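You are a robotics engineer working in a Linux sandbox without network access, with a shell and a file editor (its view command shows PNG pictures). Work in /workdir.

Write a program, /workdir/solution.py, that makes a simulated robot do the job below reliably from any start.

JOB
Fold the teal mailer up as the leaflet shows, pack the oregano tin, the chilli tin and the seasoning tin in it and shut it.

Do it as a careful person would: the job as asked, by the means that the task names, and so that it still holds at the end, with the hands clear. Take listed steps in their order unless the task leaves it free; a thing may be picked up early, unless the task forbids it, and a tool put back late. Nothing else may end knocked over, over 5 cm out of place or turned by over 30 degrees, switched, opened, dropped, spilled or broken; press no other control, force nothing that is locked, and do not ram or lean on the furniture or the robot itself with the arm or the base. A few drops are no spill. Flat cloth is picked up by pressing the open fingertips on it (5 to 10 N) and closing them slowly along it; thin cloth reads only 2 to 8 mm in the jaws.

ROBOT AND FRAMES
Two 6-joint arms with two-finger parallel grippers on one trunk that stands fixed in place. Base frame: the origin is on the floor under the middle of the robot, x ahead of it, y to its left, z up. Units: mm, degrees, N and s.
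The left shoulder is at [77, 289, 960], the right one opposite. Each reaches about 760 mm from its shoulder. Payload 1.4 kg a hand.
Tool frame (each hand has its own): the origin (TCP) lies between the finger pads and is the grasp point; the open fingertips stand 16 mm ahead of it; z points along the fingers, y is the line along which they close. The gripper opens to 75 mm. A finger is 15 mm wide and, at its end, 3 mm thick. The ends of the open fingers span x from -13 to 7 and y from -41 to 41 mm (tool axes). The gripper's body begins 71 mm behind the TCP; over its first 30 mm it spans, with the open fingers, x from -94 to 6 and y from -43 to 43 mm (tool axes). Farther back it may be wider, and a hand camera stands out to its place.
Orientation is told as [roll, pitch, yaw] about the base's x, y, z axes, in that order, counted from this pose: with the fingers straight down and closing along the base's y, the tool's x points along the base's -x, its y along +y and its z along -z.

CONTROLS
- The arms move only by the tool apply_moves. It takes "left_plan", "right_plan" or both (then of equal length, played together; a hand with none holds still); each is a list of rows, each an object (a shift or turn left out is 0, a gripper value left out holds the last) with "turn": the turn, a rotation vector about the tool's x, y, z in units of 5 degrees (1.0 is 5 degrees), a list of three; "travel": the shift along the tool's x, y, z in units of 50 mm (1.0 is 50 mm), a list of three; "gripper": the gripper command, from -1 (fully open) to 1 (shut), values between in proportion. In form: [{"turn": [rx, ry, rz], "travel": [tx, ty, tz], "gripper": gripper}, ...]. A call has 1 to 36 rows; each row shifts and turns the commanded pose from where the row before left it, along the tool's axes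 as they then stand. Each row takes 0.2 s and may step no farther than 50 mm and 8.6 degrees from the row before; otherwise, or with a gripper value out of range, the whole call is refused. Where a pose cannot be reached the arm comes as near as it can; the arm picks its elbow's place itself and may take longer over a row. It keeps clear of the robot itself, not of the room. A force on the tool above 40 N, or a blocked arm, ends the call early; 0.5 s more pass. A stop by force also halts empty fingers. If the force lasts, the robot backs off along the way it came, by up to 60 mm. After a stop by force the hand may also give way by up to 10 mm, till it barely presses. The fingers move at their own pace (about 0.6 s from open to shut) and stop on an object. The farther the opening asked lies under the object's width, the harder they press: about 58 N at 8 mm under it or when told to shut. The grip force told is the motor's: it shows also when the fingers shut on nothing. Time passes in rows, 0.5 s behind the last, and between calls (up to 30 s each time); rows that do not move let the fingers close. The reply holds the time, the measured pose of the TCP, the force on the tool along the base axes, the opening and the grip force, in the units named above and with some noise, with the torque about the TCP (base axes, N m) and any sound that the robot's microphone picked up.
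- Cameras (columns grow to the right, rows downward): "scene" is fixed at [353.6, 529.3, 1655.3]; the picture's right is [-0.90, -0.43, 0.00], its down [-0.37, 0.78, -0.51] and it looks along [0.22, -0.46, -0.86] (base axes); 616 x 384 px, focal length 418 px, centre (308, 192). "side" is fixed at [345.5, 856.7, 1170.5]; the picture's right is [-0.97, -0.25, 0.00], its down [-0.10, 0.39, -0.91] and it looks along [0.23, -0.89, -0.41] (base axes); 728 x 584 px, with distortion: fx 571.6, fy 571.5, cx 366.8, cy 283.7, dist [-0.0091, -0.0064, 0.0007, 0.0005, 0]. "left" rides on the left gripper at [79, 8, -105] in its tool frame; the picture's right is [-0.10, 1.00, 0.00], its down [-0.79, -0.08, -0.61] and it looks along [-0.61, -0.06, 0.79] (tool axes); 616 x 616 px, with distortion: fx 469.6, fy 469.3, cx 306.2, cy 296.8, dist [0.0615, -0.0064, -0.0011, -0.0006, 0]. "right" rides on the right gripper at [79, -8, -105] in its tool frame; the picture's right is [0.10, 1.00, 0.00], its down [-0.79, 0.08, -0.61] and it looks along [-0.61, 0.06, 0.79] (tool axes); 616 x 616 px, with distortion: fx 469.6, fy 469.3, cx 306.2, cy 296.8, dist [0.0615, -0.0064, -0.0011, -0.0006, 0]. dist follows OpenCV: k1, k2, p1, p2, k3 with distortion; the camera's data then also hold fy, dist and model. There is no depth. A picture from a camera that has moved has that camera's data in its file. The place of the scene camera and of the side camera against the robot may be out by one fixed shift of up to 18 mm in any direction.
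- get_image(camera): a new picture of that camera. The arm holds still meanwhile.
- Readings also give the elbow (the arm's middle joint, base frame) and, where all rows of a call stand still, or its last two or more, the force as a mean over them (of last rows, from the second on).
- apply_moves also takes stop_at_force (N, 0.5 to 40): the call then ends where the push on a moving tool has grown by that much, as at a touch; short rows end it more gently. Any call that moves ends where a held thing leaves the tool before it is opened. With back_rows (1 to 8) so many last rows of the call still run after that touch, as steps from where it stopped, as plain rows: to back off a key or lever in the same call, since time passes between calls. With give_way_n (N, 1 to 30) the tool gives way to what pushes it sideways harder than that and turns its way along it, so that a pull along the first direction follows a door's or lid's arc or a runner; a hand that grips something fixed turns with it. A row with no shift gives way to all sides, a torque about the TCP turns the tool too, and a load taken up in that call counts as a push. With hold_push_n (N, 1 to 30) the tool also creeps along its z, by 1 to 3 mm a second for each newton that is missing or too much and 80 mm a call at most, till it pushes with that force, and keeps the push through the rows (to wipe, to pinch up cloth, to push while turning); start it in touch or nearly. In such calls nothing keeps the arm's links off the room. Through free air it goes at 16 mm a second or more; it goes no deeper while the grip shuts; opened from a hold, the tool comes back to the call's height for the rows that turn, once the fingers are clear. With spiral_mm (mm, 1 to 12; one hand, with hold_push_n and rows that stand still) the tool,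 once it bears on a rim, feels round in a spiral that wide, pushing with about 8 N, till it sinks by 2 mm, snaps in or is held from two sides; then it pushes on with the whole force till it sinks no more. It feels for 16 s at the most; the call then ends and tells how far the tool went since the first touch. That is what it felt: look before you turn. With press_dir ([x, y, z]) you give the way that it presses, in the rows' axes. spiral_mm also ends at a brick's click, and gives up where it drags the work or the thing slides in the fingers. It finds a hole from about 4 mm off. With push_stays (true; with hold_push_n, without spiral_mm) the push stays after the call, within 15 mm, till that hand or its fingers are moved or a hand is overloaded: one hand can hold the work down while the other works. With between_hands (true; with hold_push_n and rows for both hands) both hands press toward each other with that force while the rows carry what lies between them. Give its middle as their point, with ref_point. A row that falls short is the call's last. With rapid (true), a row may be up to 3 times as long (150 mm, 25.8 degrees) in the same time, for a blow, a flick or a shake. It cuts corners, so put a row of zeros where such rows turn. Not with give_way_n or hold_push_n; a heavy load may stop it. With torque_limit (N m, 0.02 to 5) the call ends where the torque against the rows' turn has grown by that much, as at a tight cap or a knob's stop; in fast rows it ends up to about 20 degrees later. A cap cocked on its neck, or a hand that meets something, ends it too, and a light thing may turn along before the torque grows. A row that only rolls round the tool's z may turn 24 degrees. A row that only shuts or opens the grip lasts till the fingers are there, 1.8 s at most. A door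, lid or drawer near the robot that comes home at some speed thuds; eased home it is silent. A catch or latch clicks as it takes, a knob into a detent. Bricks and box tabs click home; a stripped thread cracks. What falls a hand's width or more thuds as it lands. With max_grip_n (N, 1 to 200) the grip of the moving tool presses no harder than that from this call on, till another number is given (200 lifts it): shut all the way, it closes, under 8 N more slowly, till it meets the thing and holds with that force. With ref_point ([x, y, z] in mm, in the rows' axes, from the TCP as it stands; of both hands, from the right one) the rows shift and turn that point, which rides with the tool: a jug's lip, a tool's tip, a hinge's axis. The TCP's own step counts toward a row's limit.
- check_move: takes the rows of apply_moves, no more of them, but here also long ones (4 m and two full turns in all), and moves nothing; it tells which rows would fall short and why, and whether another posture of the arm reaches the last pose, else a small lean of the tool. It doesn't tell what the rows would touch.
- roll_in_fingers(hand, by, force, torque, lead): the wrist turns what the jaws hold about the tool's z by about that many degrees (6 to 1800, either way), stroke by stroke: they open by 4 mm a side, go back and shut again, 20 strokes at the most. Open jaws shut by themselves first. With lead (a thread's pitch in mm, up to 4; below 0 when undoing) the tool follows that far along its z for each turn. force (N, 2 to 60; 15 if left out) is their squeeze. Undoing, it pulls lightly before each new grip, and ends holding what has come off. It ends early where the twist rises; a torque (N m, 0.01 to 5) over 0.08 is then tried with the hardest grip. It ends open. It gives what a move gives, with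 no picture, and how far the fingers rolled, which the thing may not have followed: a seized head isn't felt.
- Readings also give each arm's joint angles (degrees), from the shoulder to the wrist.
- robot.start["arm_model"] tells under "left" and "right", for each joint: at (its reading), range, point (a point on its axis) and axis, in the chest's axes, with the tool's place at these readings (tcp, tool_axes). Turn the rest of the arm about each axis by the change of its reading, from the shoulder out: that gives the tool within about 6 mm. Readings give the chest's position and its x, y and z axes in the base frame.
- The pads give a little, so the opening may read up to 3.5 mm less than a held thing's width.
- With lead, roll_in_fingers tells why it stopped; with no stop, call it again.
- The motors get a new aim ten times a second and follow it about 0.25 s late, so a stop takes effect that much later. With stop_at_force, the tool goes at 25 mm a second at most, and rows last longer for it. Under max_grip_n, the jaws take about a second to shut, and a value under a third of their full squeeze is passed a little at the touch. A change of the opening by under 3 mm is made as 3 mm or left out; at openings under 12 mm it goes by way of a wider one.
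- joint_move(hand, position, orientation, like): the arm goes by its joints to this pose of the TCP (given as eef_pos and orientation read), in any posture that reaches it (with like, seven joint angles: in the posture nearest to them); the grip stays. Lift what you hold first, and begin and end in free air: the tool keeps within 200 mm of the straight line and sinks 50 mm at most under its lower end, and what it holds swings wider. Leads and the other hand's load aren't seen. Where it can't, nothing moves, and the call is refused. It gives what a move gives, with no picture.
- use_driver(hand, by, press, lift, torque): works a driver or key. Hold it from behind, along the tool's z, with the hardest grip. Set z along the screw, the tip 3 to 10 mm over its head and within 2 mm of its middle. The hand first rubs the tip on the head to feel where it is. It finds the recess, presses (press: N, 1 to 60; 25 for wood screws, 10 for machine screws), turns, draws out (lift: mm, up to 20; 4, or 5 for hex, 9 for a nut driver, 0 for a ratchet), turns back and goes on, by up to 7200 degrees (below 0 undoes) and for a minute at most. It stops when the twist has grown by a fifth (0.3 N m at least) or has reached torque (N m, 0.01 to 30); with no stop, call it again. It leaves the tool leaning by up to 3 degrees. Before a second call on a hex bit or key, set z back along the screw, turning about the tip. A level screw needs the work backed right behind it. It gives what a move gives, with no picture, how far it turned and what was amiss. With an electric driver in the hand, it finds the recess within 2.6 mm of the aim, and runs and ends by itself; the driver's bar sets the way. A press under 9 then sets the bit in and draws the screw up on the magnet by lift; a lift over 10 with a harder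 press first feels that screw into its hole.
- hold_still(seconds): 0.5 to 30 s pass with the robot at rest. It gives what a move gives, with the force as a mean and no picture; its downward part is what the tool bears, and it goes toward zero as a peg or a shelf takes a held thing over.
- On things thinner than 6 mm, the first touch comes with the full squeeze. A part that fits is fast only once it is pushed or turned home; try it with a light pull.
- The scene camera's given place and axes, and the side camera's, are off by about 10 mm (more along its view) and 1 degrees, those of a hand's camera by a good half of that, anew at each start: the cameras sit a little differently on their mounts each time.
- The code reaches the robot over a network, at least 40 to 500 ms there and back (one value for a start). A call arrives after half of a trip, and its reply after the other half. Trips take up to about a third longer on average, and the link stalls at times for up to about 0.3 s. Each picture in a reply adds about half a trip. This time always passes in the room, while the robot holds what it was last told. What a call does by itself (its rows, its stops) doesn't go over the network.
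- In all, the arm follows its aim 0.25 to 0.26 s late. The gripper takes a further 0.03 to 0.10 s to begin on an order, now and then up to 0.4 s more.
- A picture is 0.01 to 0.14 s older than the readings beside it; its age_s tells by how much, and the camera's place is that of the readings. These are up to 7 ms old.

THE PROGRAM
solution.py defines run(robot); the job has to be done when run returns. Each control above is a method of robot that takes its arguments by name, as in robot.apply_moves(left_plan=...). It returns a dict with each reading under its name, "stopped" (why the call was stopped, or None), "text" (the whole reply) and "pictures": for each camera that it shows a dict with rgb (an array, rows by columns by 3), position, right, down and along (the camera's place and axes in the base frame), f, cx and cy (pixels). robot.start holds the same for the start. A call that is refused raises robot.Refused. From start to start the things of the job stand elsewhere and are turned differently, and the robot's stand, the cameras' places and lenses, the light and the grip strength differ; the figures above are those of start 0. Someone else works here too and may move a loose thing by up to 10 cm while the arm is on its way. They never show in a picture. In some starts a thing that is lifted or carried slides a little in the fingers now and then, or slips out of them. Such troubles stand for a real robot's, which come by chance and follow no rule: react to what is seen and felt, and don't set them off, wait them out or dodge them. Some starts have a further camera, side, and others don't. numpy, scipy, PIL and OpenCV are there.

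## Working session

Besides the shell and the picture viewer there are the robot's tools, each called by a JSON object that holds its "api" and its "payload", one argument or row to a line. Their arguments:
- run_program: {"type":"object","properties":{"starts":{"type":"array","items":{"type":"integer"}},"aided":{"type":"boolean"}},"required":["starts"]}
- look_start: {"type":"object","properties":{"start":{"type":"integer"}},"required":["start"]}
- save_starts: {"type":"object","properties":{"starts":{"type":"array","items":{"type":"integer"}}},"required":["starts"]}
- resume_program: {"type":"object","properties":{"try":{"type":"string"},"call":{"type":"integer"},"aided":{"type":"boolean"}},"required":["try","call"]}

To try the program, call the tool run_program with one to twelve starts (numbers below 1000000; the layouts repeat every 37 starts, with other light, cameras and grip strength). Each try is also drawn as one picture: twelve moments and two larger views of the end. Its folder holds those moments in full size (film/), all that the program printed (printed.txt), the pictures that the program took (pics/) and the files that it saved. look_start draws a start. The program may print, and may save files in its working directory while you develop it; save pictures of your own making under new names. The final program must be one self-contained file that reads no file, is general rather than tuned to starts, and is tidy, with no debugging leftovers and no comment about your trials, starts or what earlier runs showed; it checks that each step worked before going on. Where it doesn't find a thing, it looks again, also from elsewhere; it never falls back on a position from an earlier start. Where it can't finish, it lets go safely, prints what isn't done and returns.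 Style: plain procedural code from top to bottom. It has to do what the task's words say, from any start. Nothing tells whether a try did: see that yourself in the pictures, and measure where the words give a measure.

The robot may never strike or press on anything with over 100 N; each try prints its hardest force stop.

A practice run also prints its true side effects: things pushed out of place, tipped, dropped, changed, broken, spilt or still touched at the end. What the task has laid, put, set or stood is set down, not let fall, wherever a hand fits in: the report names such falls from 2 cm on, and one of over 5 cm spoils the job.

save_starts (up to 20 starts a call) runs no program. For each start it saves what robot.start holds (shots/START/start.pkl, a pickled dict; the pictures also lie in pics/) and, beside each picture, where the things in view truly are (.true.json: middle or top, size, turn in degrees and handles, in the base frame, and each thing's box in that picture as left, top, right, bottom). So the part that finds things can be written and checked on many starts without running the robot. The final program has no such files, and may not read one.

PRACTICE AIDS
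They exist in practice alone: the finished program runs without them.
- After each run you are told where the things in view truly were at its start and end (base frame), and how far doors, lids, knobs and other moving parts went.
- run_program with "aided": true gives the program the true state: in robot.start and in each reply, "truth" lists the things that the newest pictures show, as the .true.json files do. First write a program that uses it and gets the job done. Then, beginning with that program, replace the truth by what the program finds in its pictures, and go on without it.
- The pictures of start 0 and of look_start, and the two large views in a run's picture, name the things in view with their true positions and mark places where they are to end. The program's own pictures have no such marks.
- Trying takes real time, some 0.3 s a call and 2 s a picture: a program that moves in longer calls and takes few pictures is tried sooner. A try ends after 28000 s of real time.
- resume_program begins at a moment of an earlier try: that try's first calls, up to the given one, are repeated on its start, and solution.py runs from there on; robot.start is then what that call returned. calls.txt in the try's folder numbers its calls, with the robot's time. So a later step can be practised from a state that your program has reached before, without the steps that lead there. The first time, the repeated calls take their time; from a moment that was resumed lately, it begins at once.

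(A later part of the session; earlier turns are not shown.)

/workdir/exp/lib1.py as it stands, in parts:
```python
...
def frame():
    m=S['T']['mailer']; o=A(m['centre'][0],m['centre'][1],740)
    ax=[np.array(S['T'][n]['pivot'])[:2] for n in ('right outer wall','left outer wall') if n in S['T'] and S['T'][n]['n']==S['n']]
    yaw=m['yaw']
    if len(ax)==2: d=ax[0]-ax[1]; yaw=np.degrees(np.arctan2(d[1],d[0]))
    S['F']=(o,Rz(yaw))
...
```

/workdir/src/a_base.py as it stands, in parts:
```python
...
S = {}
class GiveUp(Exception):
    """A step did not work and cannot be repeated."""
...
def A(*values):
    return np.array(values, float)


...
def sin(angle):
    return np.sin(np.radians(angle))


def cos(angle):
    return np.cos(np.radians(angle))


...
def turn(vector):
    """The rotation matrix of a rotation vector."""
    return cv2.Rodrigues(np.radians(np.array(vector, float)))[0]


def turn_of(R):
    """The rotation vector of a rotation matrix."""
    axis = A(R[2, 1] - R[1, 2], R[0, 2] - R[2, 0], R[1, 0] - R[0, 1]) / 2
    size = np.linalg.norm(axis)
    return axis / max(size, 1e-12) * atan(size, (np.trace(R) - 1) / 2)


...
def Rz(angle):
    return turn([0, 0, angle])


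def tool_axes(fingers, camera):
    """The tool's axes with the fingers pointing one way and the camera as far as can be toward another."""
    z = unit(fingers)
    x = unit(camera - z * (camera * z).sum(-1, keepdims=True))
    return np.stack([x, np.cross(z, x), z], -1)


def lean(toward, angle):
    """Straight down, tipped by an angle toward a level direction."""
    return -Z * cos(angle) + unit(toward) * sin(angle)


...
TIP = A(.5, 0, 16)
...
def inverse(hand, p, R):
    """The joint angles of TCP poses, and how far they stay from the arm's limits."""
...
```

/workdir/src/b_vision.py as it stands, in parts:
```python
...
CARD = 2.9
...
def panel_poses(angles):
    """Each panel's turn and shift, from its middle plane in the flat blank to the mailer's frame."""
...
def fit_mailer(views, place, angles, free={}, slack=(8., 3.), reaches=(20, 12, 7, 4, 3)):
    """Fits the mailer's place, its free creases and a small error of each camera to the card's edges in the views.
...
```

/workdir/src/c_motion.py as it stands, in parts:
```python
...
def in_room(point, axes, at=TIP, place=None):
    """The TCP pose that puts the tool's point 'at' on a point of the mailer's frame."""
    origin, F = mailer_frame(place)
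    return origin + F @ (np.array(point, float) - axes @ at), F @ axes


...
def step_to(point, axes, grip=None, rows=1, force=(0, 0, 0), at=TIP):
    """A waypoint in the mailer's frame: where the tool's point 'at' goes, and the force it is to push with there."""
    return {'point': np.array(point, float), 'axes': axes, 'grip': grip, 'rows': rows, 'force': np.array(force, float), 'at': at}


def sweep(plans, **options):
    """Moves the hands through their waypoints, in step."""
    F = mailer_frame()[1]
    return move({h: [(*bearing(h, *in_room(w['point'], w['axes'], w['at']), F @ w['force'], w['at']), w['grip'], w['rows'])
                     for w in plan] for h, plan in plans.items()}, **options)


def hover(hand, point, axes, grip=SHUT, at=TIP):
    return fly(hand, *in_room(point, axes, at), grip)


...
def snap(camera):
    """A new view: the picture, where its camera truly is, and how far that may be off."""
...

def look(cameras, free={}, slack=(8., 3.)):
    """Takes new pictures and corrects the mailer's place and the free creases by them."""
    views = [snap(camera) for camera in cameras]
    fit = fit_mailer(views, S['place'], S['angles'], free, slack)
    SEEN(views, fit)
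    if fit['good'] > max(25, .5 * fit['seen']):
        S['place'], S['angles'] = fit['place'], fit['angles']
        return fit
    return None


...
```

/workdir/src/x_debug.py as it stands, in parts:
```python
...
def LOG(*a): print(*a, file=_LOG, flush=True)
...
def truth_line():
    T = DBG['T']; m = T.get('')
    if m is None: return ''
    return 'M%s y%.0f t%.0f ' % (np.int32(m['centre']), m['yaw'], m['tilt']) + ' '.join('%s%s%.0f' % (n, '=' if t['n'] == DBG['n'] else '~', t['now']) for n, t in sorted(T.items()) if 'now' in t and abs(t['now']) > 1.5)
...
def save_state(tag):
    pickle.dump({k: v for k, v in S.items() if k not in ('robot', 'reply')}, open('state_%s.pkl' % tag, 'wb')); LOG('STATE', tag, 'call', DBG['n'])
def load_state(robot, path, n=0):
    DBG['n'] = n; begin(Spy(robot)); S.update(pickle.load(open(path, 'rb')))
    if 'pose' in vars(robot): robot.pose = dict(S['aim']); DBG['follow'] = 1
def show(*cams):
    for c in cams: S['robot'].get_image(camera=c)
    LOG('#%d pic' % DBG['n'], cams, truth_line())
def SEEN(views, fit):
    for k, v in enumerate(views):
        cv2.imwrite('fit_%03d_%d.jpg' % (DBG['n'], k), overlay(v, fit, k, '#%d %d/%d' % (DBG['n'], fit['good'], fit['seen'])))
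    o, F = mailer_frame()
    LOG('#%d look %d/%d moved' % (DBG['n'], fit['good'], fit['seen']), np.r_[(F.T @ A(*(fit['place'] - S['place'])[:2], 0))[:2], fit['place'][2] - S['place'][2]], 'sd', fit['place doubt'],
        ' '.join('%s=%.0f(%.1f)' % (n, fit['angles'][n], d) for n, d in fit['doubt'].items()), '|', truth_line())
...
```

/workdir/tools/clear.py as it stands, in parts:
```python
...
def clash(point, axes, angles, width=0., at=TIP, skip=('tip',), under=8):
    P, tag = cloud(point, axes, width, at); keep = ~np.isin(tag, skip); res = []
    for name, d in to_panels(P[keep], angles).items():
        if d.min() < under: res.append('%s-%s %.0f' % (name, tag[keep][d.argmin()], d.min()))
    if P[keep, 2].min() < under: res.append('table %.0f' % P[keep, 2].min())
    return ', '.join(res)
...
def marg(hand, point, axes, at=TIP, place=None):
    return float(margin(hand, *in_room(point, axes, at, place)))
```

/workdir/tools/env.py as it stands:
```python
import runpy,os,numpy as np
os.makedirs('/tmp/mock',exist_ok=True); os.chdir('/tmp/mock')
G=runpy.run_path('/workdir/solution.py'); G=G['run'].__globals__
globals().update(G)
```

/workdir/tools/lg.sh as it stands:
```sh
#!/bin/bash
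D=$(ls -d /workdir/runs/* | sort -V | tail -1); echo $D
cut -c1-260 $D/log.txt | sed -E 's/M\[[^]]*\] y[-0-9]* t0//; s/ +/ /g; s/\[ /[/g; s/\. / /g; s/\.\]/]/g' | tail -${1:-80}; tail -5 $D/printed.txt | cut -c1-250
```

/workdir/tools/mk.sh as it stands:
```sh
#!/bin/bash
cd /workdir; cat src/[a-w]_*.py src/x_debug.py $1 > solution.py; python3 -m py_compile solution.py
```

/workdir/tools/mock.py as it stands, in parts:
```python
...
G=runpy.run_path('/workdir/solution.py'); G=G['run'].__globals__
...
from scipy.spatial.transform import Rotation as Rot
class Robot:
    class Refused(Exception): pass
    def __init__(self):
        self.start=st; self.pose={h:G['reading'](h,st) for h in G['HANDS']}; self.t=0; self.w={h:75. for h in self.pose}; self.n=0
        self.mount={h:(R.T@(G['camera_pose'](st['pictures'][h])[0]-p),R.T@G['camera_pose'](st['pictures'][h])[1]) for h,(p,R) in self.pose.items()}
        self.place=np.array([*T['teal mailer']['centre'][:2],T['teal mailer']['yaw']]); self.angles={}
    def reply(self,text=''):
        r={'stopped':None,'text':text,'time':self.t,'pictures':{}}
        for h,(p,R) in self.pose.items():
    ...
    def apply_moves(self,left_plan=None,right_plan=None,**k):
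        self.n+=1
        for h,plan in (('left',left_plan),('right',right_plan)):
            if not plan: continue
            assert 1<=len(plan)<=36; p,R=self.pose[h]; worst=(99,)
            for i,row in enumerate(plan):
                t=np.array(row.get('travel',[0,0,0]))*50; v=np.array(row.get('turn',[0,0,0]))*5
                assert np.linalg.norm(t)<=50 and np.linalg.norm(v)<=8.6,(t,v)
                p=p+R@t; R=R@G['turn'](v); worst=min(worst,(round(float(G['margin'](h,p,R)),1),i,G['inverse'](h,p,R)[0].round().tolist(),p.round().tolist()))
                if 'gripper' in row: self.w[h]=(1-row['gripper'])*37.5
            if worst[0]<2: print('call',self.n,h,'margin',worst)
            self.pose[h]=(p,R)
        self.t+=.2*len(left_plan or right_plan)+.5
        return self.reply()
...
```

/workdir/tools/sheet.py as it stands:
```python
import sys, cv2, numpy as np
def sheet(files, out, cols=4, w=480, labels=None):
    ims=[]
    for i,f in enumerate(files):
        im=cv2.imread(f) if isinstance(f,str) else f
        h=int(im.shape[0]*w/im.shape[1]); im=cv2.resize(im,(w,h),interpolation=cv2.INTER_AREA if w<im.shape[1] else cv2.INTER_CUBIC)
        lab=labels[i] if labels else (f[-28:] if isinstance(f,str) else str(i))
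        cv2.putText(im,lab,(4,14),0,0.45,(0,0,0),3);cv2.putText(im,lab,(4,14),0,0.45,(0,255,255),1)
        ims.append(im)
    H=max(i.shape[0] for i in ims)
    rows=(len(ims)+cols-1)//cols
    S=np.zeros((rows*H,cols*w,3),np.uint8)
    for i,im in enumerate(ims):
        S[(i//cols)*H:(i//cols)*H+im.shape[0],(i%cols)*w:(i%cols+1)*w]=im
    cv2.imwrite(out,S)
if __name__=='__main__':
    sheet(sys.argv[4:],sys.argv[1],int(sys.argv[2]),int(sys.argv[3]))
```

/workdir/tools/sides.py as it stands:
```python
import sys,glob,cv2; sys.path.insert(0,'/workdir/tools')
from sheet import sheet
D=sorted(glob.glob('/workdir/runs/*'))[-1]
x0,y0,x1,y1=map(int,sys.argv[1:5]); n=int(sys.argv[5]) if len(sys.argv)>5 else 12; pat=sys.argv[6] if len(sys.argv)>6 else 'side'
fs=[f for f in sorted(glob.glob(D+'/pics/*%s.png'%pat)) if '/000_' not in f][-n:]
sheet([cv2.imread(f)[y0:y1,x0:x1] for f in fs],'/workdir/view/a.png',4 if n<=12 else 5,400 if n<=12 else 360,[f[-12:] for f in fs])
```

{"api": "resume_program", "payload": {
  "try": "runs/022_start12",
  "call": 77,
  "aided": true
}}

```text
start 12: the program ran to its end; ended at 336 s after 102 calls; force stops 0; side effects: gift is still touched; picture: runs/028_start12/film.png
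truly, at the start (base frame, mm): teal mailer middle [379.0, 58.0, 741.0], turned -66.0 degrees; oregano tin middle [316.0, -319.0, 753.0], turned -66.0 degrees; teal mailer inside top [383.0, 60.0, 743.0], turned -66.0 degrees; chilli tin middle [390.0, -296.0, 753.0], turned -83.0 degrees; seasoning tin middle [465.0, -273.0, 753.0], turned -69.0 degrees; teal mailer front wall middle [297.0, 21.0, 741.0], turned to 0.0 degrees (shut 90.0, open 0.0); teal mailer left front ear middle [248.0, 132.0, 741.0], turned to -0.0 degrees (shut 90.0, open 0.0); teal mailer left outer wall middle [326.0, 177.0, 741.0], turned to -0.0 degrees (shut 90.0, open 0.0); teal mailer right front ear middle [348.0, -89.0, 741.0], turned to -0.0 degrees (shut 90.0, open 0.0); teal mailer left wall top middle [312.0, 209.0, 741.0], turned to 0.0 degrees (shut 90.0, open 0.0); narrow packing tray middle [390.0, -296.0, 745.0], turned -73.0 degrees; teal mailer right outer wall middle [433.0, -60.0, 741.0], turned to -0.0 degrees (shut 90.0, open 0.0); teal mailer back wall middle [462.0, 96.0, 741.0], turned to -0.0 degrees (shut 90.0, open 0.0); teal mailer left inner wall middle [297.0, 240.0, 741.0], turned to 0.0 degrees (shut 90.0, open 0.0); teal mailer left back ear middle [411.0, 206.0, 741.0], turned to 0.0 degrees (shut 90.0, open 0.0); teal mailer right wall top middle [447.0, -92.0, 741.0], turned to 0.0 degrees (shut 90.0, open 0.0)
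truly, at the end (base frame, mm): teal mailer middle [422.0, 159.0, 741.0], turned -14.0 degrees; oregano tin middle [316.0, -319.0, 753.0], turned -66.0 degrees; teal mailer inside top [423.0, 163.0, 743.0], turned -14.0 degrees; chilli tin middle [390.0, -296.0, 753.0], turned -83.0 degrees; seasoning tin middle [465.0, -273.0, 753.0], turned -69.0 degrees; teal mailer back wall middle [444.0, 247.0, 741.0], turned to 0.0 degrees (shut 90.0, open 0.0); teal mailer front wall middle [400.0, 71.0, 741.0], turned to -0.0 degrees (shut 90.0, open 0.0); teal mailer right front ear middle [518.0, 43.0, 742.0], turned to 0.0 degrees (shut 90.0, open 0.0); teal mailer right outer wall middle [548.0, 127.0, 742.0], turned to 0.0 degrees (shut 90.0, open 0.0); teal mailer right back ear middle [561.0, 216.0, 742.0], turned to 0.1 degrees (shut 90.0, open 0.0); teal mailer right wall top middle [582.0, 118.0, 742.0], turned to -0.0 degrees (shut 90.0, open 0.0); teal mailer lid middle [466.0, 333.0, 741.0], turned to 0.0 degrees (shut 90.0, open 0.0); teal mailer left back ear middle [326.0, 275.0, 742.0], turned to 0.0 degrees (shut 90.0, open 0.0); teal mailer left outer wall middle [296.0, 190.0, 742.0], turned to 0.0 degrees (shut 90.0, open 0.0); teal mailer right lid wing middle [573.0, 306.0, 742.0], turned to 0.0 degrees (shut 90.0, open 0.0); teal mailer left front ear middle [283.0, 102.0, 742.0], turned to 0.0 degrees (shut 90.0, open 0.0)
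truly, parts that move: teal mailer front wall turns from 90 (shut) to 0 (open) degrees: 0 at the start, 0 to 12.2 on the way, -0 at the end; teal mailer left front ear turns from 90 (shut) to 0 (open) degrees: -0 at the start, -0 to -0 on the way, 0 at the end; teal mailer left outer wall turns from 90 (shut) to 0 (open) degrees: -0 at the start, -0 to -0 on the way, 0 at the end; teal mailer right front ear turns from 90 (shut) to 0 (open) degrees: -0 at the start, -0 to -0 on the way, 0 at the end; teal mailer left wall top turns from 90 (shut) to 0 (open) degrees: 0 at the start, 0 to 0 on the way, -0 at the end; teal mailer right outer wall turns from 90 (shut) to 0 (open) degrees: -0 at the start, -0 to -0 on the way, 0 at the end; teal mailer back wall turns from 90 (shut) to 0 (open) degrees: -0 at the start, -0 to -0 on the way, 0 at the end; teal mailer left inner wall turns from 90 (shut) to 0 (open) degrees: 0 at the start, 0 to 0 on the way, 0 at the end
```

```bash
cd /workdir && tools/lg.sh | grep -v look
```

```text
/workdir/runs/028_start12
-1.0 4 0 0 8 A-B y0.0 z0.0 | n11 z-3.8 a0.0 ; n-3 z-3.1 a0.0 ; n-3 z-0.7 a0.9 ; n-3 z5.3 a7.0 ; n-3 z7.4 a8.7 ; n-36 z16.4 a0.0 ; n8 z26.5 a0.0
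-1.0 4 8 12 8 A-B y-2.3 z1.5 | n8 z-2.2 a0.0 ; n-3 z-2.0 a0.0 ; n4 z-18.1 a0.6 ; n-106 z53.9 a0.0 ; n-36 z34.6 a0.0
-1.0 4 -8 -12 8 A-B y2.3 z-1.5 | n12 z-3.5 a0.0 ; n-3 z-2.6 a-0.0 ; n-3 z-0.7 a0.3 ; n-3 z1.7 a3.0 ; n-3 z5.9 a6.5 ; n-49 z19.5 a-0.0 ; n11 z22.1 a-0.0
-1.0 4 8 -12 8 A-B y2.3 z1.5 | n12 z24.7 a-0.0 ; n-9 z7.7 a-0.0 ; n-19 z4.7 a-0.0 ; n9 z28.2 a-0.0
1.0 8 0 0 8 A-B y0.0 z0.0 | n12 z-4.0 a-0.0 ; n-2 z-2.3 a0.0 ; n-3 z1.0 a1.4 ; n-36 z19.3 a0.2 ; n10 z28.7 a0.2
1.0 8 8 12 8 A-B y-2.3 z1.5 | n9 z-2.8 a0.2 ; n-2 z-2.2 a0.0 ; n-2 z-0.5 a0.4 ; n-3 z5.4 a6.3 ; n-42 z27.1 a0.2 ; n12 z26.2 a0.2
1.0 8 -8 -12 8 A-B y2.3 z-1.5 | n14 z-2.7 a0.2 ; n-1 z-1.1 a-0.0 ; n-1 z0.1 a0.0 ; n-1 z6.3 a6.4 ; n-43 z26.1 a0.2 ; n9 z29.2 a0.2
-1.0 12 0 0 8 A-B y0.0 z0.0 | n11 z-3.4 a0.2 ; n-4 z-2.9 a0.1 ; n-4 z0.8 a1.4 ; n-4 z6.1 a7.2 ; n-4 z9.6 a9.9 ; n-50 z36.8 a0.0 ; n10 z28.8 a0.0
-1.0 4 0 0 12 A-B y0.0 z0.0 | n10 z-3.6 a0.0 ; n-5 z-1.8 a-0.0 ; n-7 z1.1 a1.9 ; n-10 z7.0 a8.2 ; n-12 z8.9 a10.0 ; n-13 z11.6 a12.2 ; n14 z24.9 a0.2
1.0 2 0 0 8 A-B y0.0 z0.0 | n15 z-4.0 a0.2 ; n-1 z-3.3 a-0.0 ; n-1 z-1.4 a0.1 ; n-1 z3.1 a5.0 ; n-26 z8.2 a0.3 ; n12 z21.9 a0.3
1.0 8 0 90 8 A-B y10.9 z1.5 | n19 z33.9 a0.3 ; n19 z34.4 a0.3 ; n17 z35.5 a0.3 ; n15 z35.8 a0.3 ; n15 z36.1 a0.3 ; n14 z36.8 a0.3 ; n15 z37.5 a0.3
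1.0 8 0 45 8 A-B y7.7 z1.1 | n15 z-3.0 a0.3 ; n-29 z4.5 a-0.0 ; n12 z25.7 a-0.0
STATE a call 179
```

```bash
cd /workdir
cat > /tmp/p1.py <<'E'
exec(open('/workdir/tools/env.py').read()); exec(open('/workdir/tools/clear.py').read())
def on(name, ang, x, y, off=0.):
    R,t=panel_poses(ang)[name]; return R@A(x,y,off-1.45)+t
for place in (A(400,175,-18),A(400,175,-3)):
  S['place']=place; print(place)
  for label,path in (('tuck',((6,4,0,'tuck',-40,305,30),(6,4,0,'tuck',-40,270,30),(18,13,4,'tuck',-40,270,30),(30,22,7,'tuck',-40,270,25),(42,26,3,'lid',-45,200,20),(55,18,2,'lid',-50,130,10),(70,12,2,'back',-50,112,0))),
    ('wing',((6,4,0,'lid',-135,232,60),(6,4,0,'lid',-108,205,60),(20,14,0,'lid',-106,202,60),(34,25,0,'lid',-100,200,60),(46,28,0,'lid',-80,170,45),(58,18,0,'lid',-60,128,25),(70,12,0,'back',-55,112,10)))):
    print(label)
    for b,l,t,name,x,y,yaw in path:
        ang={'back':b,'lid':l,'tuck':t}; p=on(name,ang,x,y,-3)
        if b<10: p[2]=3
        R=Rz(yaw)@tool_axes(lean(-Y,45),-X)
        print(' ',b,l,p.round(),'m%.0f'%marg('left',p,R),inverse('left',*in_room(p,R))[0].round(),'|',clash(p,R,ang,under=5))
E
python3 /tmp/p1.py
```

```text
[400. 175. -18.]
tuck
  6 4 [-40. 303.   3.] m-9 [-37.  92.  14.  97.  50. -33.] | 
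  6 4 [-40. 268.   3.] m10 [-35.  76.  47.  78.  49. -31.] | tuck-finger -0
  18 13 [-40. 247.  95.] m4 [-33.  61.  55.  84.  49. -29.] | tuck-finger -1
  30 22 [-40. 205. 150.] m0 [-29.  51.  61.  88.  49. -29.] | tuck-finger -0
  42 26 [-45. 139. 114.] m16 [-22.  43.  84.  72.  48. -27.] | lid-finger 4, tuck-rail 1
  55 18 [-50. 102.  59.] m23 [-16.  48.  89.  65.  50. -32.] | lid-rail 3
  70 12 [-50.  81.  50.] m19 [-11.  52.  85.  69.  52. -38.] | 
wing
  6 4 [-135.  231.    3.] m16 [-49.  45. 112.  30.  45.  -9.] | 
  6 4 [-108.  204.    3.] m24 [-43.  42. 118.  21.  45.  -1.] | wing L-finger -1
  20 14 [-106.  187.   64.] m23 [-41.  29. 121.  28.  45.   2.] | wing L-finger -0
  34 25 [-100.  155.  101.] m21 [-37.  18. 127.  30.  45.   7.] | wing L-finger -1
  46 28 [-80. 120.  92.] m28 [-28.  25. 120.  36.  45.  -1.] | lid-finger 4, wing L-finger 1
  58 18 [-60.  98.  60.] m40 [-19.  39. 105.  48.  46. -17.] | lid-rail 5
  70 12 [-55.  81.  50.] m29 [-14.  46.  95.  59.  49. -29.] | 
[400. 175.  -3.]
tuck
  6 4 [-40. 303.   3.] m29 [-47.  61.  78.  59.  48. -27.] | 
  6 4 [-40. 268.   3.] m34 [-43.  55.  90.  51.  47. -23.] | tuck-finger -0
  18 13 [-40. 247.  95.] m28 [-41.  40.  93.  60.  47. -20.] | tuck-finger -1
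  30 22 [-40. 205. 150.] m21 [-36.  31.  95.  67.  47. -19.] | tuck-finger -0
  42 26 [-45. 139. 114.] m33 [-26.  28. 109.  53.  46. -13.] | lid-finger 4, tuck-rail 1
  55 18 [-50. 102.  59.] m36 [-19.  36. 111.  45.  46. -17.] | lid-rail 3
  70 12 [-50.  81.  50.] m38 [-14.  40. 106.  50.  47. -23.] | 
wing
  6 4 [-135.  231.    3.] m-9 [-59.  34. 138.  10.  45.  -3.] | 
  6 4 [-108.  204.    3.] m-3 [-50.  32. 143.  -2.  45.   9.] | wing L-finger -1
  20 14 [-106.  187.   64.] m-2 [-48.  14. 146.  11.  46.  13.] | wing L-finger -0
  34 25 [-100.  155.  101.] m0 [-41.   1. 149.  14.  47.  22.] | wing L-finger -1
  46 28 [-80. 120.  92.] m7 [-30.   9. 142.  17.  46.  16.] | lid-finger 4, wing L-finger 1
  58 18 [-60.  98.  60.] m22 [-22.  27. 127.  26.  45.   0.] | lid-rail 5
  70 12 [-55.  81.  50.] m33 [-16.  35. 116.  38.  46. -13.] | 
```

```bash
cd /workdir && python3 - <<'E'
import re
s=open('src/c_motion.py').read()
s=s[:s.index('def look(cameras')]+'''def look(cameras, free={}, guesses=({},), slack=(8., 3.)):
    """Takes new pictures and corrects the mailer's place and the free creases by them, starting from each guess."""
    views = [snap(camera) for camera in cameras]
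    fit = max((fit_mailer(views, S['place'], {**S['angles'], **guess}, free, slack) for guess in guesses), key=lambda f: f['score'])
    SEEN(views, fit)
    if fit['good'] > max(25, .5 * fit['seen']):
        S['place'], S['angles'] = fit['place'], fit['angles']
        return fit
    return None


def opening(width):
    """The gripper's command for an opening."""
    return 1 - width / 37.5


def fingertip(axes, width, toward):
    """The end of the finger that lies farther toward a direction, in the tool's frame."""
    return TIP + A(0, (width / 2 + 1) * np.sign(axes[:, 1] @ toward), 0)


def hold(hand, x, y, axes, force=16):
    """Presses the mailer on the table with the shut fingertips."""
    hover(hand, (x, y, 60), axes)
    sweep({hand: [step_to((x, y, 10), axes), step_to((x, y, 2), axes, rows=2), step_to((x, y, 2), axes, rows=4, force=-force * Z)]})
    S['holder'] = hand, A(x, y, 2), axes, force


def braced(hand, plan, **options):
    """Moves one hand through its waypoints while the hand that holds the mailer pushes back against it."""
    holder, point, axes, press = S['holder']
    return sweep({hand: plan, holder: [step_to(point, axes, force=-.7 * w['force'] * (1, 1, 0) - press * Z) for w in plan]}, **options)


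def let_go(height=90):
    """Lifts the hand that holds the mailer."""
    hand, point, axes, _ = S.pop('holder')
    sweep({hand: [step_to(point + 4 * Z, axes, rows=4), step_to(point + height * Z, axes)]})
'''
open('src/c_motion.py','w').write(s)
E
cat > src/e_fold.py <<'E'


# ---------------------------------------------------------------- folding

def on(name, angles, x, y, off=0.):
    """Where a point of a panel is, 'off' above its outer face, when the creases have these angles."""
    R, t = panel_poses({**S['angles'], **angles})[name]
    return R @ A(x, y, off - CARD / 2) + t


def prise(hand, name, edge, normal, camera, bends, preload):
    """Lifts a flap off the table by the friction of a fingertip against its edge, until it keeps a gap."""
    width = 32
    for attempt in range(6):
        gap = on(name, {}, *edge)[2]
        axes = tool_axes(lean(-normal, 10 if gap < 2.5 else 22), camera)
        at = fingertip(axes, width, normal)
        hover(hand, on(name, {}, *edge) + 12 * normal + 40 * Z, axes, opening(width), at)
        look([hand], {crease: 6. for crease in bends}, [{crease: k * bend for crease, bend in bends.items()} for k in (0, .2, .4)])
        start = on(name, {}, *edge)
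        LOG('prise', name, attempt, 'gap %.1f' % start[2], truth_line())
        if start[2] > 13:
            return
        foot, force = start * (1, 1, 0), preload * (1 + .15 * attempt)
        plan = [step_to(foot + 10 * normal + 8 * Z, axes, at=at), step_to(foot + 10 * normal, axes, rows=4, force=-5 * Z, at=at),
                step_to(foot + 2 * normal, axes, rows=8, force=-5 * Z - force * normal, at=at)]
        for share in np.linspace(0, 1, 9):
            angles = {crease: S['angles'][crease] * (1 - share) + bend * share for crease, bend in bends.items()}
            tilt = panel_poses(angles)[name][0]
            follow = turn(turn_of(tilt) * min(1, 28 / max(np.linalg.norm(turn_of(tilt)), 1)))
            plan.append(step_to(on(name, angles, *(edge + 2 * normal[:2])), follow @ axes, rows=2, force=-force * tilt @ normal, at=at))
        top = plan[-1]
        braced(hand, plan + [step_to(top['point'], top['axes'], rows=4, at=at), step_to(top['point'] + 45 * normal, axes, at=at)])
    raise GiveUp('the %s does not lift off the table' % name)


def press_over(name, sign, x, angles, axes):
    """Waypoints that push the front or back wall through these angles with a fingertip on its outer face."""
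    return [step_to(on(name, {name: angle}, x, sign * 107, -3), axes(angle), rows=3,
                    force=(5 + angle / 60) * A(0, -sign * sin(angle), cos(angle))) for angle in angles]
E
cat > exp/e13.py <<'E'


def run(robot):
    load_state(robot, '/workdir/runs/022_start12/state_placed.pkl', 77)
    hold('right', -30, -25, tool_axes(lean(Y, 45), -X))
    prise('left', 'tuck', A(-35, 292), Y, -X, {'back': 22, 'lid': 18, 'tuck': 6}, 7)
    show('side'); save_state('a')
    R = lambda yaw: Rz(yaw) @ tool_axes(lean(-Y, 45), -X)
    edge = on('tuck', {}, -40, 292); z = .35 * edge[2]
    hover('left', A(-55, 308, 40), R(40))
    plan = [step_to((-50, edge[1] + 14, z), R(40), rows=3), step_to((-38, edge[1] - 22, z), R(40), rows=3)]
    for b, l, t, name, x, y, yaw, f in ((18, 13, 4, 'tuck', -40, 270, 40, 1), (30, 22, 7, 'tuck', -40, 270, 35, 1), (42, 26, 3, 'lid', -45, 200, 25, 2), (55, 18, 2, 'lid', -45, 135, 10, 4), (62, 12, 2, 'back', -45, 108, 0, 5)):
        ang = {'back': b, 'lid': l, 'tuck': t}
        plan.append(step_to(on(name, ang, x, y, -3), R(yaw), rows=4, force=f * panel_poses(ang)[name][0][:, 2]))
    for k, w in enumerate(plan):
        braced('left', [w]); LOG('   aim', w['point'])
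        if k in (1, 3, 5): show('side')
    for w in press_over('back', 1, -45, (75, 90, 110, 130, 150, 165, 177), lambda b: R(0)):
        braced('left', [w]); LOG('   aim', w['point'])
        if abs(w['point'][1] - 31) < 8: show('side')
    show('side'); save_state('b')
    back = press_over('back', 1, -45, (150, 120, 90, 70), lambda b: R(0))
    for w in back: w['force'] *= 0
    braced('left', back + [step_to(back[-1]['point'] + A(0, 40, 20), R(0), rows=3)]); show('side')
    let_go(20); show('side'); save_state('c')
E
tools/mk.sh exp/e13.py && python3 tools/mock.py 12 2>&1| tail -12
```

```text
call 25 right margin (-50.1, 0, [48.0, 48.0, 124.0, -18.0, 73.0, 64.0], [255.0, 45.0, 694.0])
call 26 right margin (-48.1, 14, [48.0, 48.0, 125.0, -18.0, 73.0, 64.0], [249.0, 44.0, 695.0])
Traceback (most recent call last):
  File "/workdir/tools/mock.py", line 47, in <module>
    r=Robot(); G['run'](r); print('sim time',r.t,'calls',r.n)
               ~~~~~~~~^^^
  File "/workdir/solution.py", line 926, in run
    prise('left', 'tuck', A(-35, 292), Y, -X, {'back': 22, 'lid': 18, 'tuck': 6}, 7)
    ~~~~~^^^^^^^^^^^^^^^^^^^^^^^^^^^^^^^^^^^^^^^^^^^^^^^^^^^^^^^^^^^^^^^^^^^^^^^^^^^
  File "/workdir/solution.py", line 831, in prise
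    raise GiveUp('the %s does not lift off the table' % name)
<run_path>.GiveUp: the tuck does not lift off the table
```

```bash
cd /workdir && python3 - <<'E'
s=open('tools/mock.py').read()
s=s.replace("round(float(G['margin'](h,p,R)),1)","round(float(min(G['inverse'](h,p,R)[1],body(p,R))),1)")
s=s.replace("class Robot:","def body(p,R):\n    P=p+G['HAND_POINTS']@R.T; return np.maximum(P[:,0]-168,800-P[:,2]).min()/2\nclass Robot:",1)
s=s.replace("r=Robot(); G['run'](r)","""if 'prise' in G:
    _p=G['prise']
    def prise(hand,name,edge,normal,camera,bends,*a,**k):
        b=G['braced']
        def once(*a,**k): b(*a,**k); G['S']['angles'].update({n:.35*v for n,v in bends.items()})
        G['braced']=once; _p(hand,name,edge,normal,camera,bends,*a,**k); G['braced']=b
    G['prise']=prise
r=Robot(); G['run'](r)""")
open('tools/mock.py','w').write(s)
s=open('src/e_fold.py').read()
s=s.replace("S['angles'][crease] * (1 - share)","S['angles'].get(crease, 0) * (1 - share)")
open('src/e_fold.py','w').write(s)
E
tools/mk.sh exp/e13.py && python3 tools/mock.py 12 2>&1| tail -22
```

```text
sim time 41.100000000000016 calls 33
```

{"api": "resume_program", "payload": {
  "try": "runs/022_start12",
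  "call": 77,
  "aided": true
}}

```text
start 12: the program ran to its end; ended at 228 s after 33 calls; force stops 0; side effects: none; picture: runs/029_start12/film.png
truly, at the start (base frame, mm): teal mailer middle [379.0, 58.0, 741.0], turned -66.0 degrees; oregano tin middle [316.0, -319.0, 753.0], turned -66.0 degrees; teal mailer inside top [383.0, 60.0, 743.0], turned -66.0 degrees; chilli tin middle [390.0, -296.0, 753.0], turned -83.0 degrees; seasoning tin middle [465.0, -273.0, 753.0], turned -69.0 degrees; teal mailer front wall middle [297.0, 21.0, 741.0], turned to 0.0 degrees (shut 90.0, open 0.0); teal mailer left front ear middle [248.0, 132.0, 741.0], turned to -0.0 degrees (shut 90.0, open 0.0); teal mailer left outer wall middle [326.0, 177.0, 741.0], turned to -0.0 degrees (shut 90.0, open 0.0); teal mailer right front ear middle [348.0, -89.0, 741.0], turned to -0.0 degrees (shut 90.0, open 0.0); teal mailer left wall top middle [312.0, 209.0, 741.0], turned to 0.0 degrees (shut 90.0, open 0.0); narrow packing tray middle [390.0, -296.0, 745.0], turned -73.0 degrees; teal mailer right outer wall middle [433.0, -60.0, 741.0], turned to -0.0 degrees (shut 90.0, open 0.0); teal mailer back wall middle [462.0, 96.0, 741.0], turned to -0.0 degrees (shut 90.0, open 0.0); teal mailer left inner wall middle [297.0, 240.0, 741.0], turned to 0.0 degrees (shut 90.0, open 0.0); teal mailer left back ear middle [411.0, 206.0, 741.0], turned to 0.0 degrees (shut 90.0, open 0.0); teal mailer right wall top middle [447.0, -92.0, 741.0], turned to 0.0 degrees (shut 90.0, open 0.0)
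truly, at the end (base frame, mm): teal mailer middle [414.0, 142.0, 741.0], turned -19.0 degrees; oregano tin middle [316.0, -319.0, 753.0], turned -66.0 degrees; teal mailer inside top [416.0, 146.0, 743.0], turned -19.0 degrees; chilli tin middle [390.0, -296.0, 753.0], turned -83.0 degrees; seasoning tin middle [465.0, -273.0, 753.0], turned -69.0 degrees; teal mailer lid middle [452.0, 248.0, 813.0], turned to 84.9 degrees (shut 90.0, open 0.0); teal mailer left lid wing middle [348.0, 286.0, 814.0], turned to -4.4 degrees (shut 90.0, open 0.0); teal mailer front wall middle [385.0, 57.0, 742.0], turned to 0.3 degrees (shut 90.0, open 0.0); teal mailer tuck flap middle [449.0, 240.0, 898.0], turned to -8.3 degrees (shut 90.0, open 0.0); teal mailer back wall middle [444.0, 227.0, 749.0], turned to 13.4 degrees (shut 90.0, open 0.0); teal mailer left front ear middle [271.0, 98.0, 742.0], turned to 0.0 degrees (shut 90.0, open 0.0); teal mailer left outer wall middle [292.0, 185.0, 742.0], turned to 0.0 degrees (shut 90.0, open 0.0); teal mailer left back ear middle [329.0, 266.0, 748.0], turned to 0.0 degrees (shut 90.0, open 0.0); teal mailer left wall top middle [259.0, 197.0, 742.0], turned to -0.0 degrees (shut 90.0, open 0.0); teal mailer right lid wing middle [556.0, 213.0, 814.0], turned to -4.6 degrees (shut 90.0, open 0.0); teal mailer right front ear middle [499.0, 18.0, 742.0], turned to 0.0 degrees (shut 90.0, open 0.0)
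truly, parts that move: teal mailer front wall turns from 90 (shut) to 0 (open) degrees: 0 at the start, 0 to 0.3 on the way, 0.3 at the end; teal mailer left front ear turns from 90 (shut) to 0 (open) degrees: -0 at the start, -0 to -0 on the way, 0 at the end; teal mailer left outer wall turns from 90 (shut) to 0 (open) degrees: -0 at the start, -0 to -0 on the way, 0 at the end; teal mailer right front ear turns from 90 (shut) to 0 (open) degrees: -0 at the start, -0 to -0 on the way, 0 at the end; teal mailer left wall top turns from 90 (shut) to 0 (open) degrees: 0 at the start, 0 to 0 on the way, -0 at the end; teal mailer right outer wall turns from 90 (shut) to 0 (open) degrees: -0 at the start, -0 to -0 on the way, 0 at the end; teal mailer back wall turns from 90 (shut) to 0 (open) degrees: -0 at the start, -0 to 37.3 on the way, 13.4 at the end; teal mailer left inner wall turns from 90 (shut) to 0 (open) degrees: 0 at the start, 0 to 0 on the way, -0 at the end
```

```bash
cd /workdir && tools/lg.sh; python3 tools/sides.py 200 40 560 370 8
```

```text
/workdir/runs/029_start12
#78 t175 R[-29.7 -26.7 62.1] F[-4 -5 2] w0 | 
#79 t178 R[-33.4 -32.5 -5.4] F[-2 -3 17] w0 | 
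#80 t180 L[-39.4 290.6 42.8] F[-10 -8 1] w32 | 
#81 look 93/101 moved [-2.7 0 -0.5] sd [1.8 1.2 0.3] back=-0(0.6) lid=0(0.9) tuck=-1(1.8) | 
prise tuck 0 gap -1.4 
#82 t186 L[-38.5 268.5 38.7] F[-5 4 0] w32 R[-31.2 -30.5 -3.4] F[2 -5 15] w0 | back=5 lid=6 
#83 t191 L[-36.2 273.2 143 ] F[-6 -5 -1] w32 R[-32.2 -32.1 -5.2] F[1 -2 14] w0 | lid=5 
#84 t192 L[-37.4 288.2 45.7] F[-0 -0 2] w32 | lid=5 
#85 look 79/87 moved [0.4 1.2 0.1] sd [1.8 1.2 0.3] back=-0(0.6) lid=5(0.9) tuck=0(1.5) | lid=5
prise tuck 1 gap 14.3 lid=5
#86 pic ('side',) lid=5
STATE a call 86
#87 t196 L[-57.3 307.8 41.8] F[-4 -10 1] w0 | lid=5 
#88 t197 L[-52.2 305.8 7.7] F[-2 -4 1] w0 R[-32.6 -33.2 -5.2] F[1 -0 14] w0 | lid=5 
 aim [-50 305.5 5 ]
#89 t199 L[-43.4 286.3 1.8] F[-5 0 2] w0 R[-32.4 -33.6 -5.3] F[1 -0 16] w0 | lid=5 
 aim [-38 269.5 5 ]
#90 pic ('side',) lid=5
#91 t201 L[-43.6 258 93.6] F[2 5 -0] w0 R[-32.6 -33.5 -5.3] F[0 -8 18] w0 | back=11 lid=22 tuck=3 
 aim [-40 247 95.5]
#92 t203 L[-42.6 208 145.2] F[2 7 -1] w0 R[-32.4 -33.7 -5.1] F[0 -3 17] w0 | back=14 lid=41 tuck=5 
 aim [-40 205.1 149.6]
#93 pic ('side',) back=14 lid=41 tuck=5
#94 t205 L[-43.9 137 119.8] F[5 6 -0] w0 R[-32.3 -33.5 -5 ] F[0 -4 17] w0 | back=6 lid=76 
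 aim [-45 139.2 114.3]
#95 t207 L[-45.2 96.4 75.3] F[-2 0 2] w0 R[-32.1 -33.3 -5 ] F[-1 -9 18] w0 | back=9 lid=102 
 aim [-45 103.2 64.2]
#96 pic ('side',) back=9 lid=102
#97 t209 L[-46.5 74 59.4] F[-0 1 1] w0 R[-31.9 -32.9 -4.5] F[1 -6 17] w0 | back=7 lid=125 
 aim [-45 85.9 42.6]
#98 t210 L[-47.7 62.4 58.3] F[1 3 1] w0 R[-31.2 -31.8 -3.5] F[3 -2 15] w0 | back=7 lid=132 
 aim [-45 75.7 46.7]
#99 t212 L[-47.8 54.8 56.8] F[2 7 0] w0 R[-31.6 -31.8 -3.8] F[1 -8 16] w0 | back=11 lid=135 
 aim [-45 63.5 49.5]
#100 t213 L[-47.8 42.6 53.3] F[-1 6 4] w0 R[-31.4 -32 -3.8] F[-0 -7 15] w0 | back=21 lid=137 wL=-3 wR=-3 
 aim [-45 46.8 48.1]
#101 t215 L[-47.3 31.4 47.6] F[2 6 5] w0 R[-31.3 -32.2 -3.9] F[1 -6 14] w0 | back=33 lid=138 wL=-6 wR=-6 
 aim [-45 31.6 41.1]
#102 pic ('side',) back=33 lid=138 wL=-6 wR=-6
#103 t217 L[-46.7 29.8 43.9] F[-2 8 12] w0 R[-31.8 -32.3 -4 ] F[3 -1 12] w0 | back=34 lid=140 tuck=-5 wL=-9 wR=-9 
 aim [-45 19.7 29.3]
#104 t218 L[-46.2 28.6 40.3] F[-1 12 18] w0 R[-32.1 -33.5 -5.2] F[-1 -7 19] w0 | back=35 lid=141 tuck=-12 wL=-12 wR=-12 
 aim [-45 13.8 18.2]
#105 t220 L[-46.3 27 36.4] F[-2 11 20] w0 R[-32.1 -33.7 -5.5] F[-0 -6 16] w0 | back=37 lid=143 tuck=-23 wL=-16 wR=-16 
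 aim [-45 11.3 8.4]
#106 pic ('side',) back=37 lid=143 tuck=-23 wL=-16 wR=-17
STATE b call 106
#107 t224 L[-43.7 116.9 68.3] F[-3 -2 1] w0 R[-32.4 -33.7 -5.3] F[1 -3 15] w0 | back=13 lid=85 tuck=-8 wL=-4 wR=-5 
#108 pic ('side',) back=13 lid=85 tuck=-8 wL=-4 wR=-5
#109 t227 R[-33.4 -26.5 20.3] F[-0 -1 -2] w0 | back=13 lid=85 tuck=-8 wL=-4 wR=-5 
#110 pic ('side',) back=13 lid=85 tuck=-8 wL=-4 wR=-5
STATE c call 110
```

View /workdir/view/a.png

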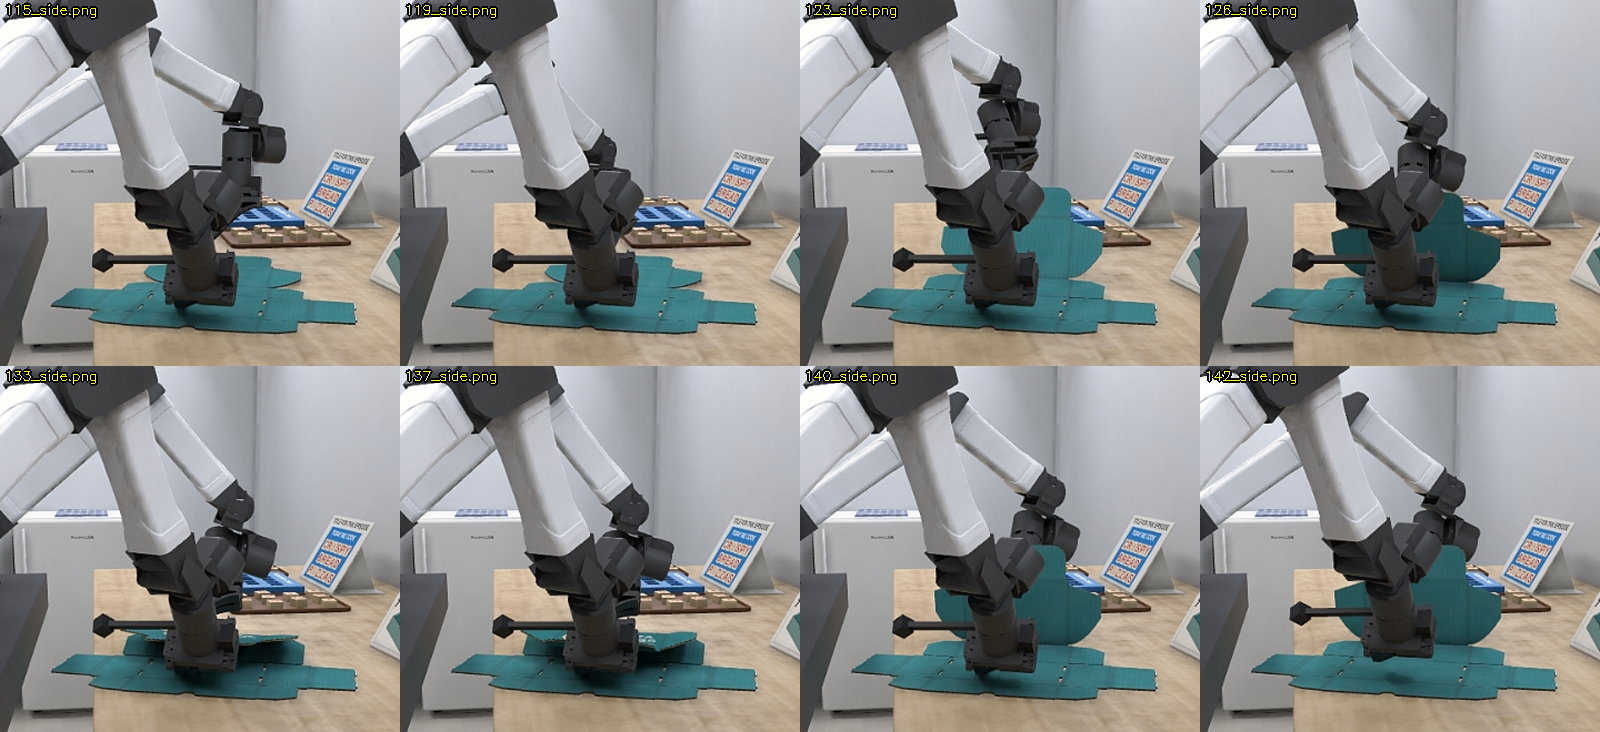

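```bash
cd /workdir
cat > exp/e14.py <<'E'


def run(robot):
    load_state(robot, '/workdir/runs/029_start12/state_c.pkl', 110)
    S['angles'] = {'back': 13.4, 'lid': 85, 'tuck': -8}
    hold('right', -30, -25, tool_axes(lean(Y, 45), -X))
    R = tool_axes(lean(-Y, 50), -X)
    braced('left', [step_to((-45, 135, 25), R), step_to((-45, 128, 4), R, rows=3), step_to((-45, 113, 4), R, rows=3)])
    for b in (25, 40, 55, 70, 85, 100, 115, 130, 145, 160, 175):
        w = step_to(on('back', {'back': b}, -45, 113, -3), R if b < 90 else tool_axes(lean(-Y, 42), -X), rows=3, force=(5 + b / 40) * A(0, -sin(b), cos(b)))
        braced('left', [w]); LOG('   aim', b, w['point'], 'f %.1f' % (5 + b / 40))
        if b in (55, 85, 115, 145, 175): show('side')
    save_state('b')
    back = [step_to(on('back', {'back': b}, -45, 113, -3), tool_axes(lean(-Y, 45), -X), rows=3) for b in (150, 120, 90, 70)]
    braced('left', back + [step_to(back[-1]['point'] + A(0, 60, 20), R, rows=3)]); show('side')
    let_go(10); sweep({'right': [step_to((-30, -90, 40), tool_axes(lean(Y, 45), -X))]}); show('side'); save_state('c')
E
tools/mk.sh exp/e14.py && python3 tools/mock.py 12 2>&1| tail -12
```

```text
sim time 23.7 calls 24
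```

{"api": "resume_program", "payload": {
  "try": "runs/029_start12",
  "call": 110,
  "aided": true
}}

```text
start 12: the program ran to its end; ended at 261 s after 24 calls; force stops 0; side effects: none; picture: runs/030_start12/film.png
truly, at the start (base frame, mm): teal mailer middle [379.0, 58.0, 741.0], turned -66.0 degrees; oregano tin middle [316.0, -319.0, 753.0], turned -66.0 degrees; teal mailer inside top [383.0, 60.0, 743.0], turned -66.0 degrees; chilli tin middle [390.0, -296.0, 753.0], turned -83.0 degrees; seasoning tin middle [465.0, -273.0, 753.0], turned -69.0 degrees; teal mailer front wall middle [297.0, 21.0, 741.0], turned to 0.0 degrees (shut 90.0, open 0.0); teal mailer left front ear middle [248.0, 132.0, 741.0], turned to -0.0 degrees (shut 90.0, open 0.0); teal mailer left outer wall middle [326.0, 177.0, 741.0], turned to -0.0 degrees (shut 90.0, open 0.0); teal mailer right front ear middle [348.0, -89.0, 741.0], turned to -0.0 degrees (shut 90.0, open 0.0); teal mailer left wall top middle [312.0, 209.0, 741.0], turned to 0.0 degrees (shut 90.0, open 0.0); narrow packing tray middle [390.0, -296.0, 745.0], turned -73.0 degrees; teal mailer right outer wall middle [433.0, -60.0, 741.0], turned to -0.0 degrees (shut 90.0, open 0.0); teal mailer back wall middle [462.0, 96.0, 741.0], turned to -0.0 degrees (shut 90.0, open 0.0); teal mailer left inner wall middle [297.0, 240.0, 741.0], turned to 0.0 degrees (shut 90.0, open 0.0); teal mailer left back ear middle [411.0, 206.0, 741.0], turned to 0.0 degrees (shut 90.0, open 0.0); teal mailer right wall top middle [447.0, -92.0, 741.0], turned to 0.0 degrees (shut 90.0, open 0.0)
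truly, at the end (base frame, mm): teal mailer middle [407.0, 116.0, 741.0], turned -19.0 degrees; oregano tin middle [316.0, -319.0, 753.0], turned -66.0 degrees; teal mailer inside top [408.0, 119.0, 743.0], turned -19.0 degrees; chilli tin middle [390.0, -296.0, 753.0], turned -83.0 degrees; seasoning tin middle [465.0, -273.0, 753.0], turned -69.0 degrees; teal mailer front wall middle [378.0, 30.0, 742.0], turned to 1.1 degrees (shut 90.0, open 0.0); teal mailer left front ear middle [263.0, 70.0, 742.0], turned to 0.0 degrees (shut 90.0, open 0.0); teal mailer tuck flap middle [393.0, 76.0, 880.0], turned to -6.7 degrees (shut 90.0, open 0.0); teal mailer left outer wall middle [283.0, 157.0, 742.0], turned to 0.0 degrees (shut 90.0, open 0.0); teal mailer back wall middle [428.0, 180.0, 772.0], turned to 72.9 degrees (shut 90.0, open 0.0); teal mailer lid middle [416.0, 143.0, 832.0], turned to 75.1 degrees (shut 90.0, open 0.0); teal mailer left back ear middle [313.0, 219.0, 770.0], turned to 0.0 degrees (shut 90.0, open 0.0); teal mailer left lid wing middle [311.0, 178.0, 834.0], turned to -4.4 degrees (shut 90.0, open 0.0); teal mailer left wall top middle [250.0, 168.0, 742.0], turned to -0.0 degrees (shut 90.0, open 0.0); teal mailer right front ear middle [493.0, -8.0, 742.0], turned to 0.7 degrees (shut 90.0, open 0.0); teal mailer left inner wall middle [218.0, 179.0, 742.0], turned to -0.0 degrees (shut 90.0, open 0.0)
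truly, parts that move: teal mailer front wall turns from 90 (shut) to 0 (open) degrees: 0 at the start, 0 to 1.8 on the way, 1.1 at the end; teal mailer left front ear turns from 90 (shut) to 0 (open) degrees: -0 at the start, -0 to -0 on the way, 0 at the end; teal mailer left outer wall turns from 90 (shut) to 0 (open) degrees: -0 at the start, -0 to 0.3 on the way, 0 at the end; teal mailer right front ear turns from 90 (shut) to 0 (open) degrees: -0 at the start, -0 to 0.7 on the way, 0.7 at the end; teal mailer left wall top turns from 90 (shut) to 0 (open) degrees: 0 at the start, 0 to 0 on the way, -0 at the end; teal mailer right outer wall turns from 90 (shut) to 0 (open) degrees: -0 at the start, -0 to 0.2 on the way, 0.2 at the end; teal mailer back wall turns from 90 (shut) to 0 (open) degrees: -0 at the start, -0 to 121.3 on the way, 72.9 at the end; teal mailer left inner wall turns from 90 (shut) to 0 (open) degrees: 0 at the start, 0 to 0 on the way, -0 at the end
```

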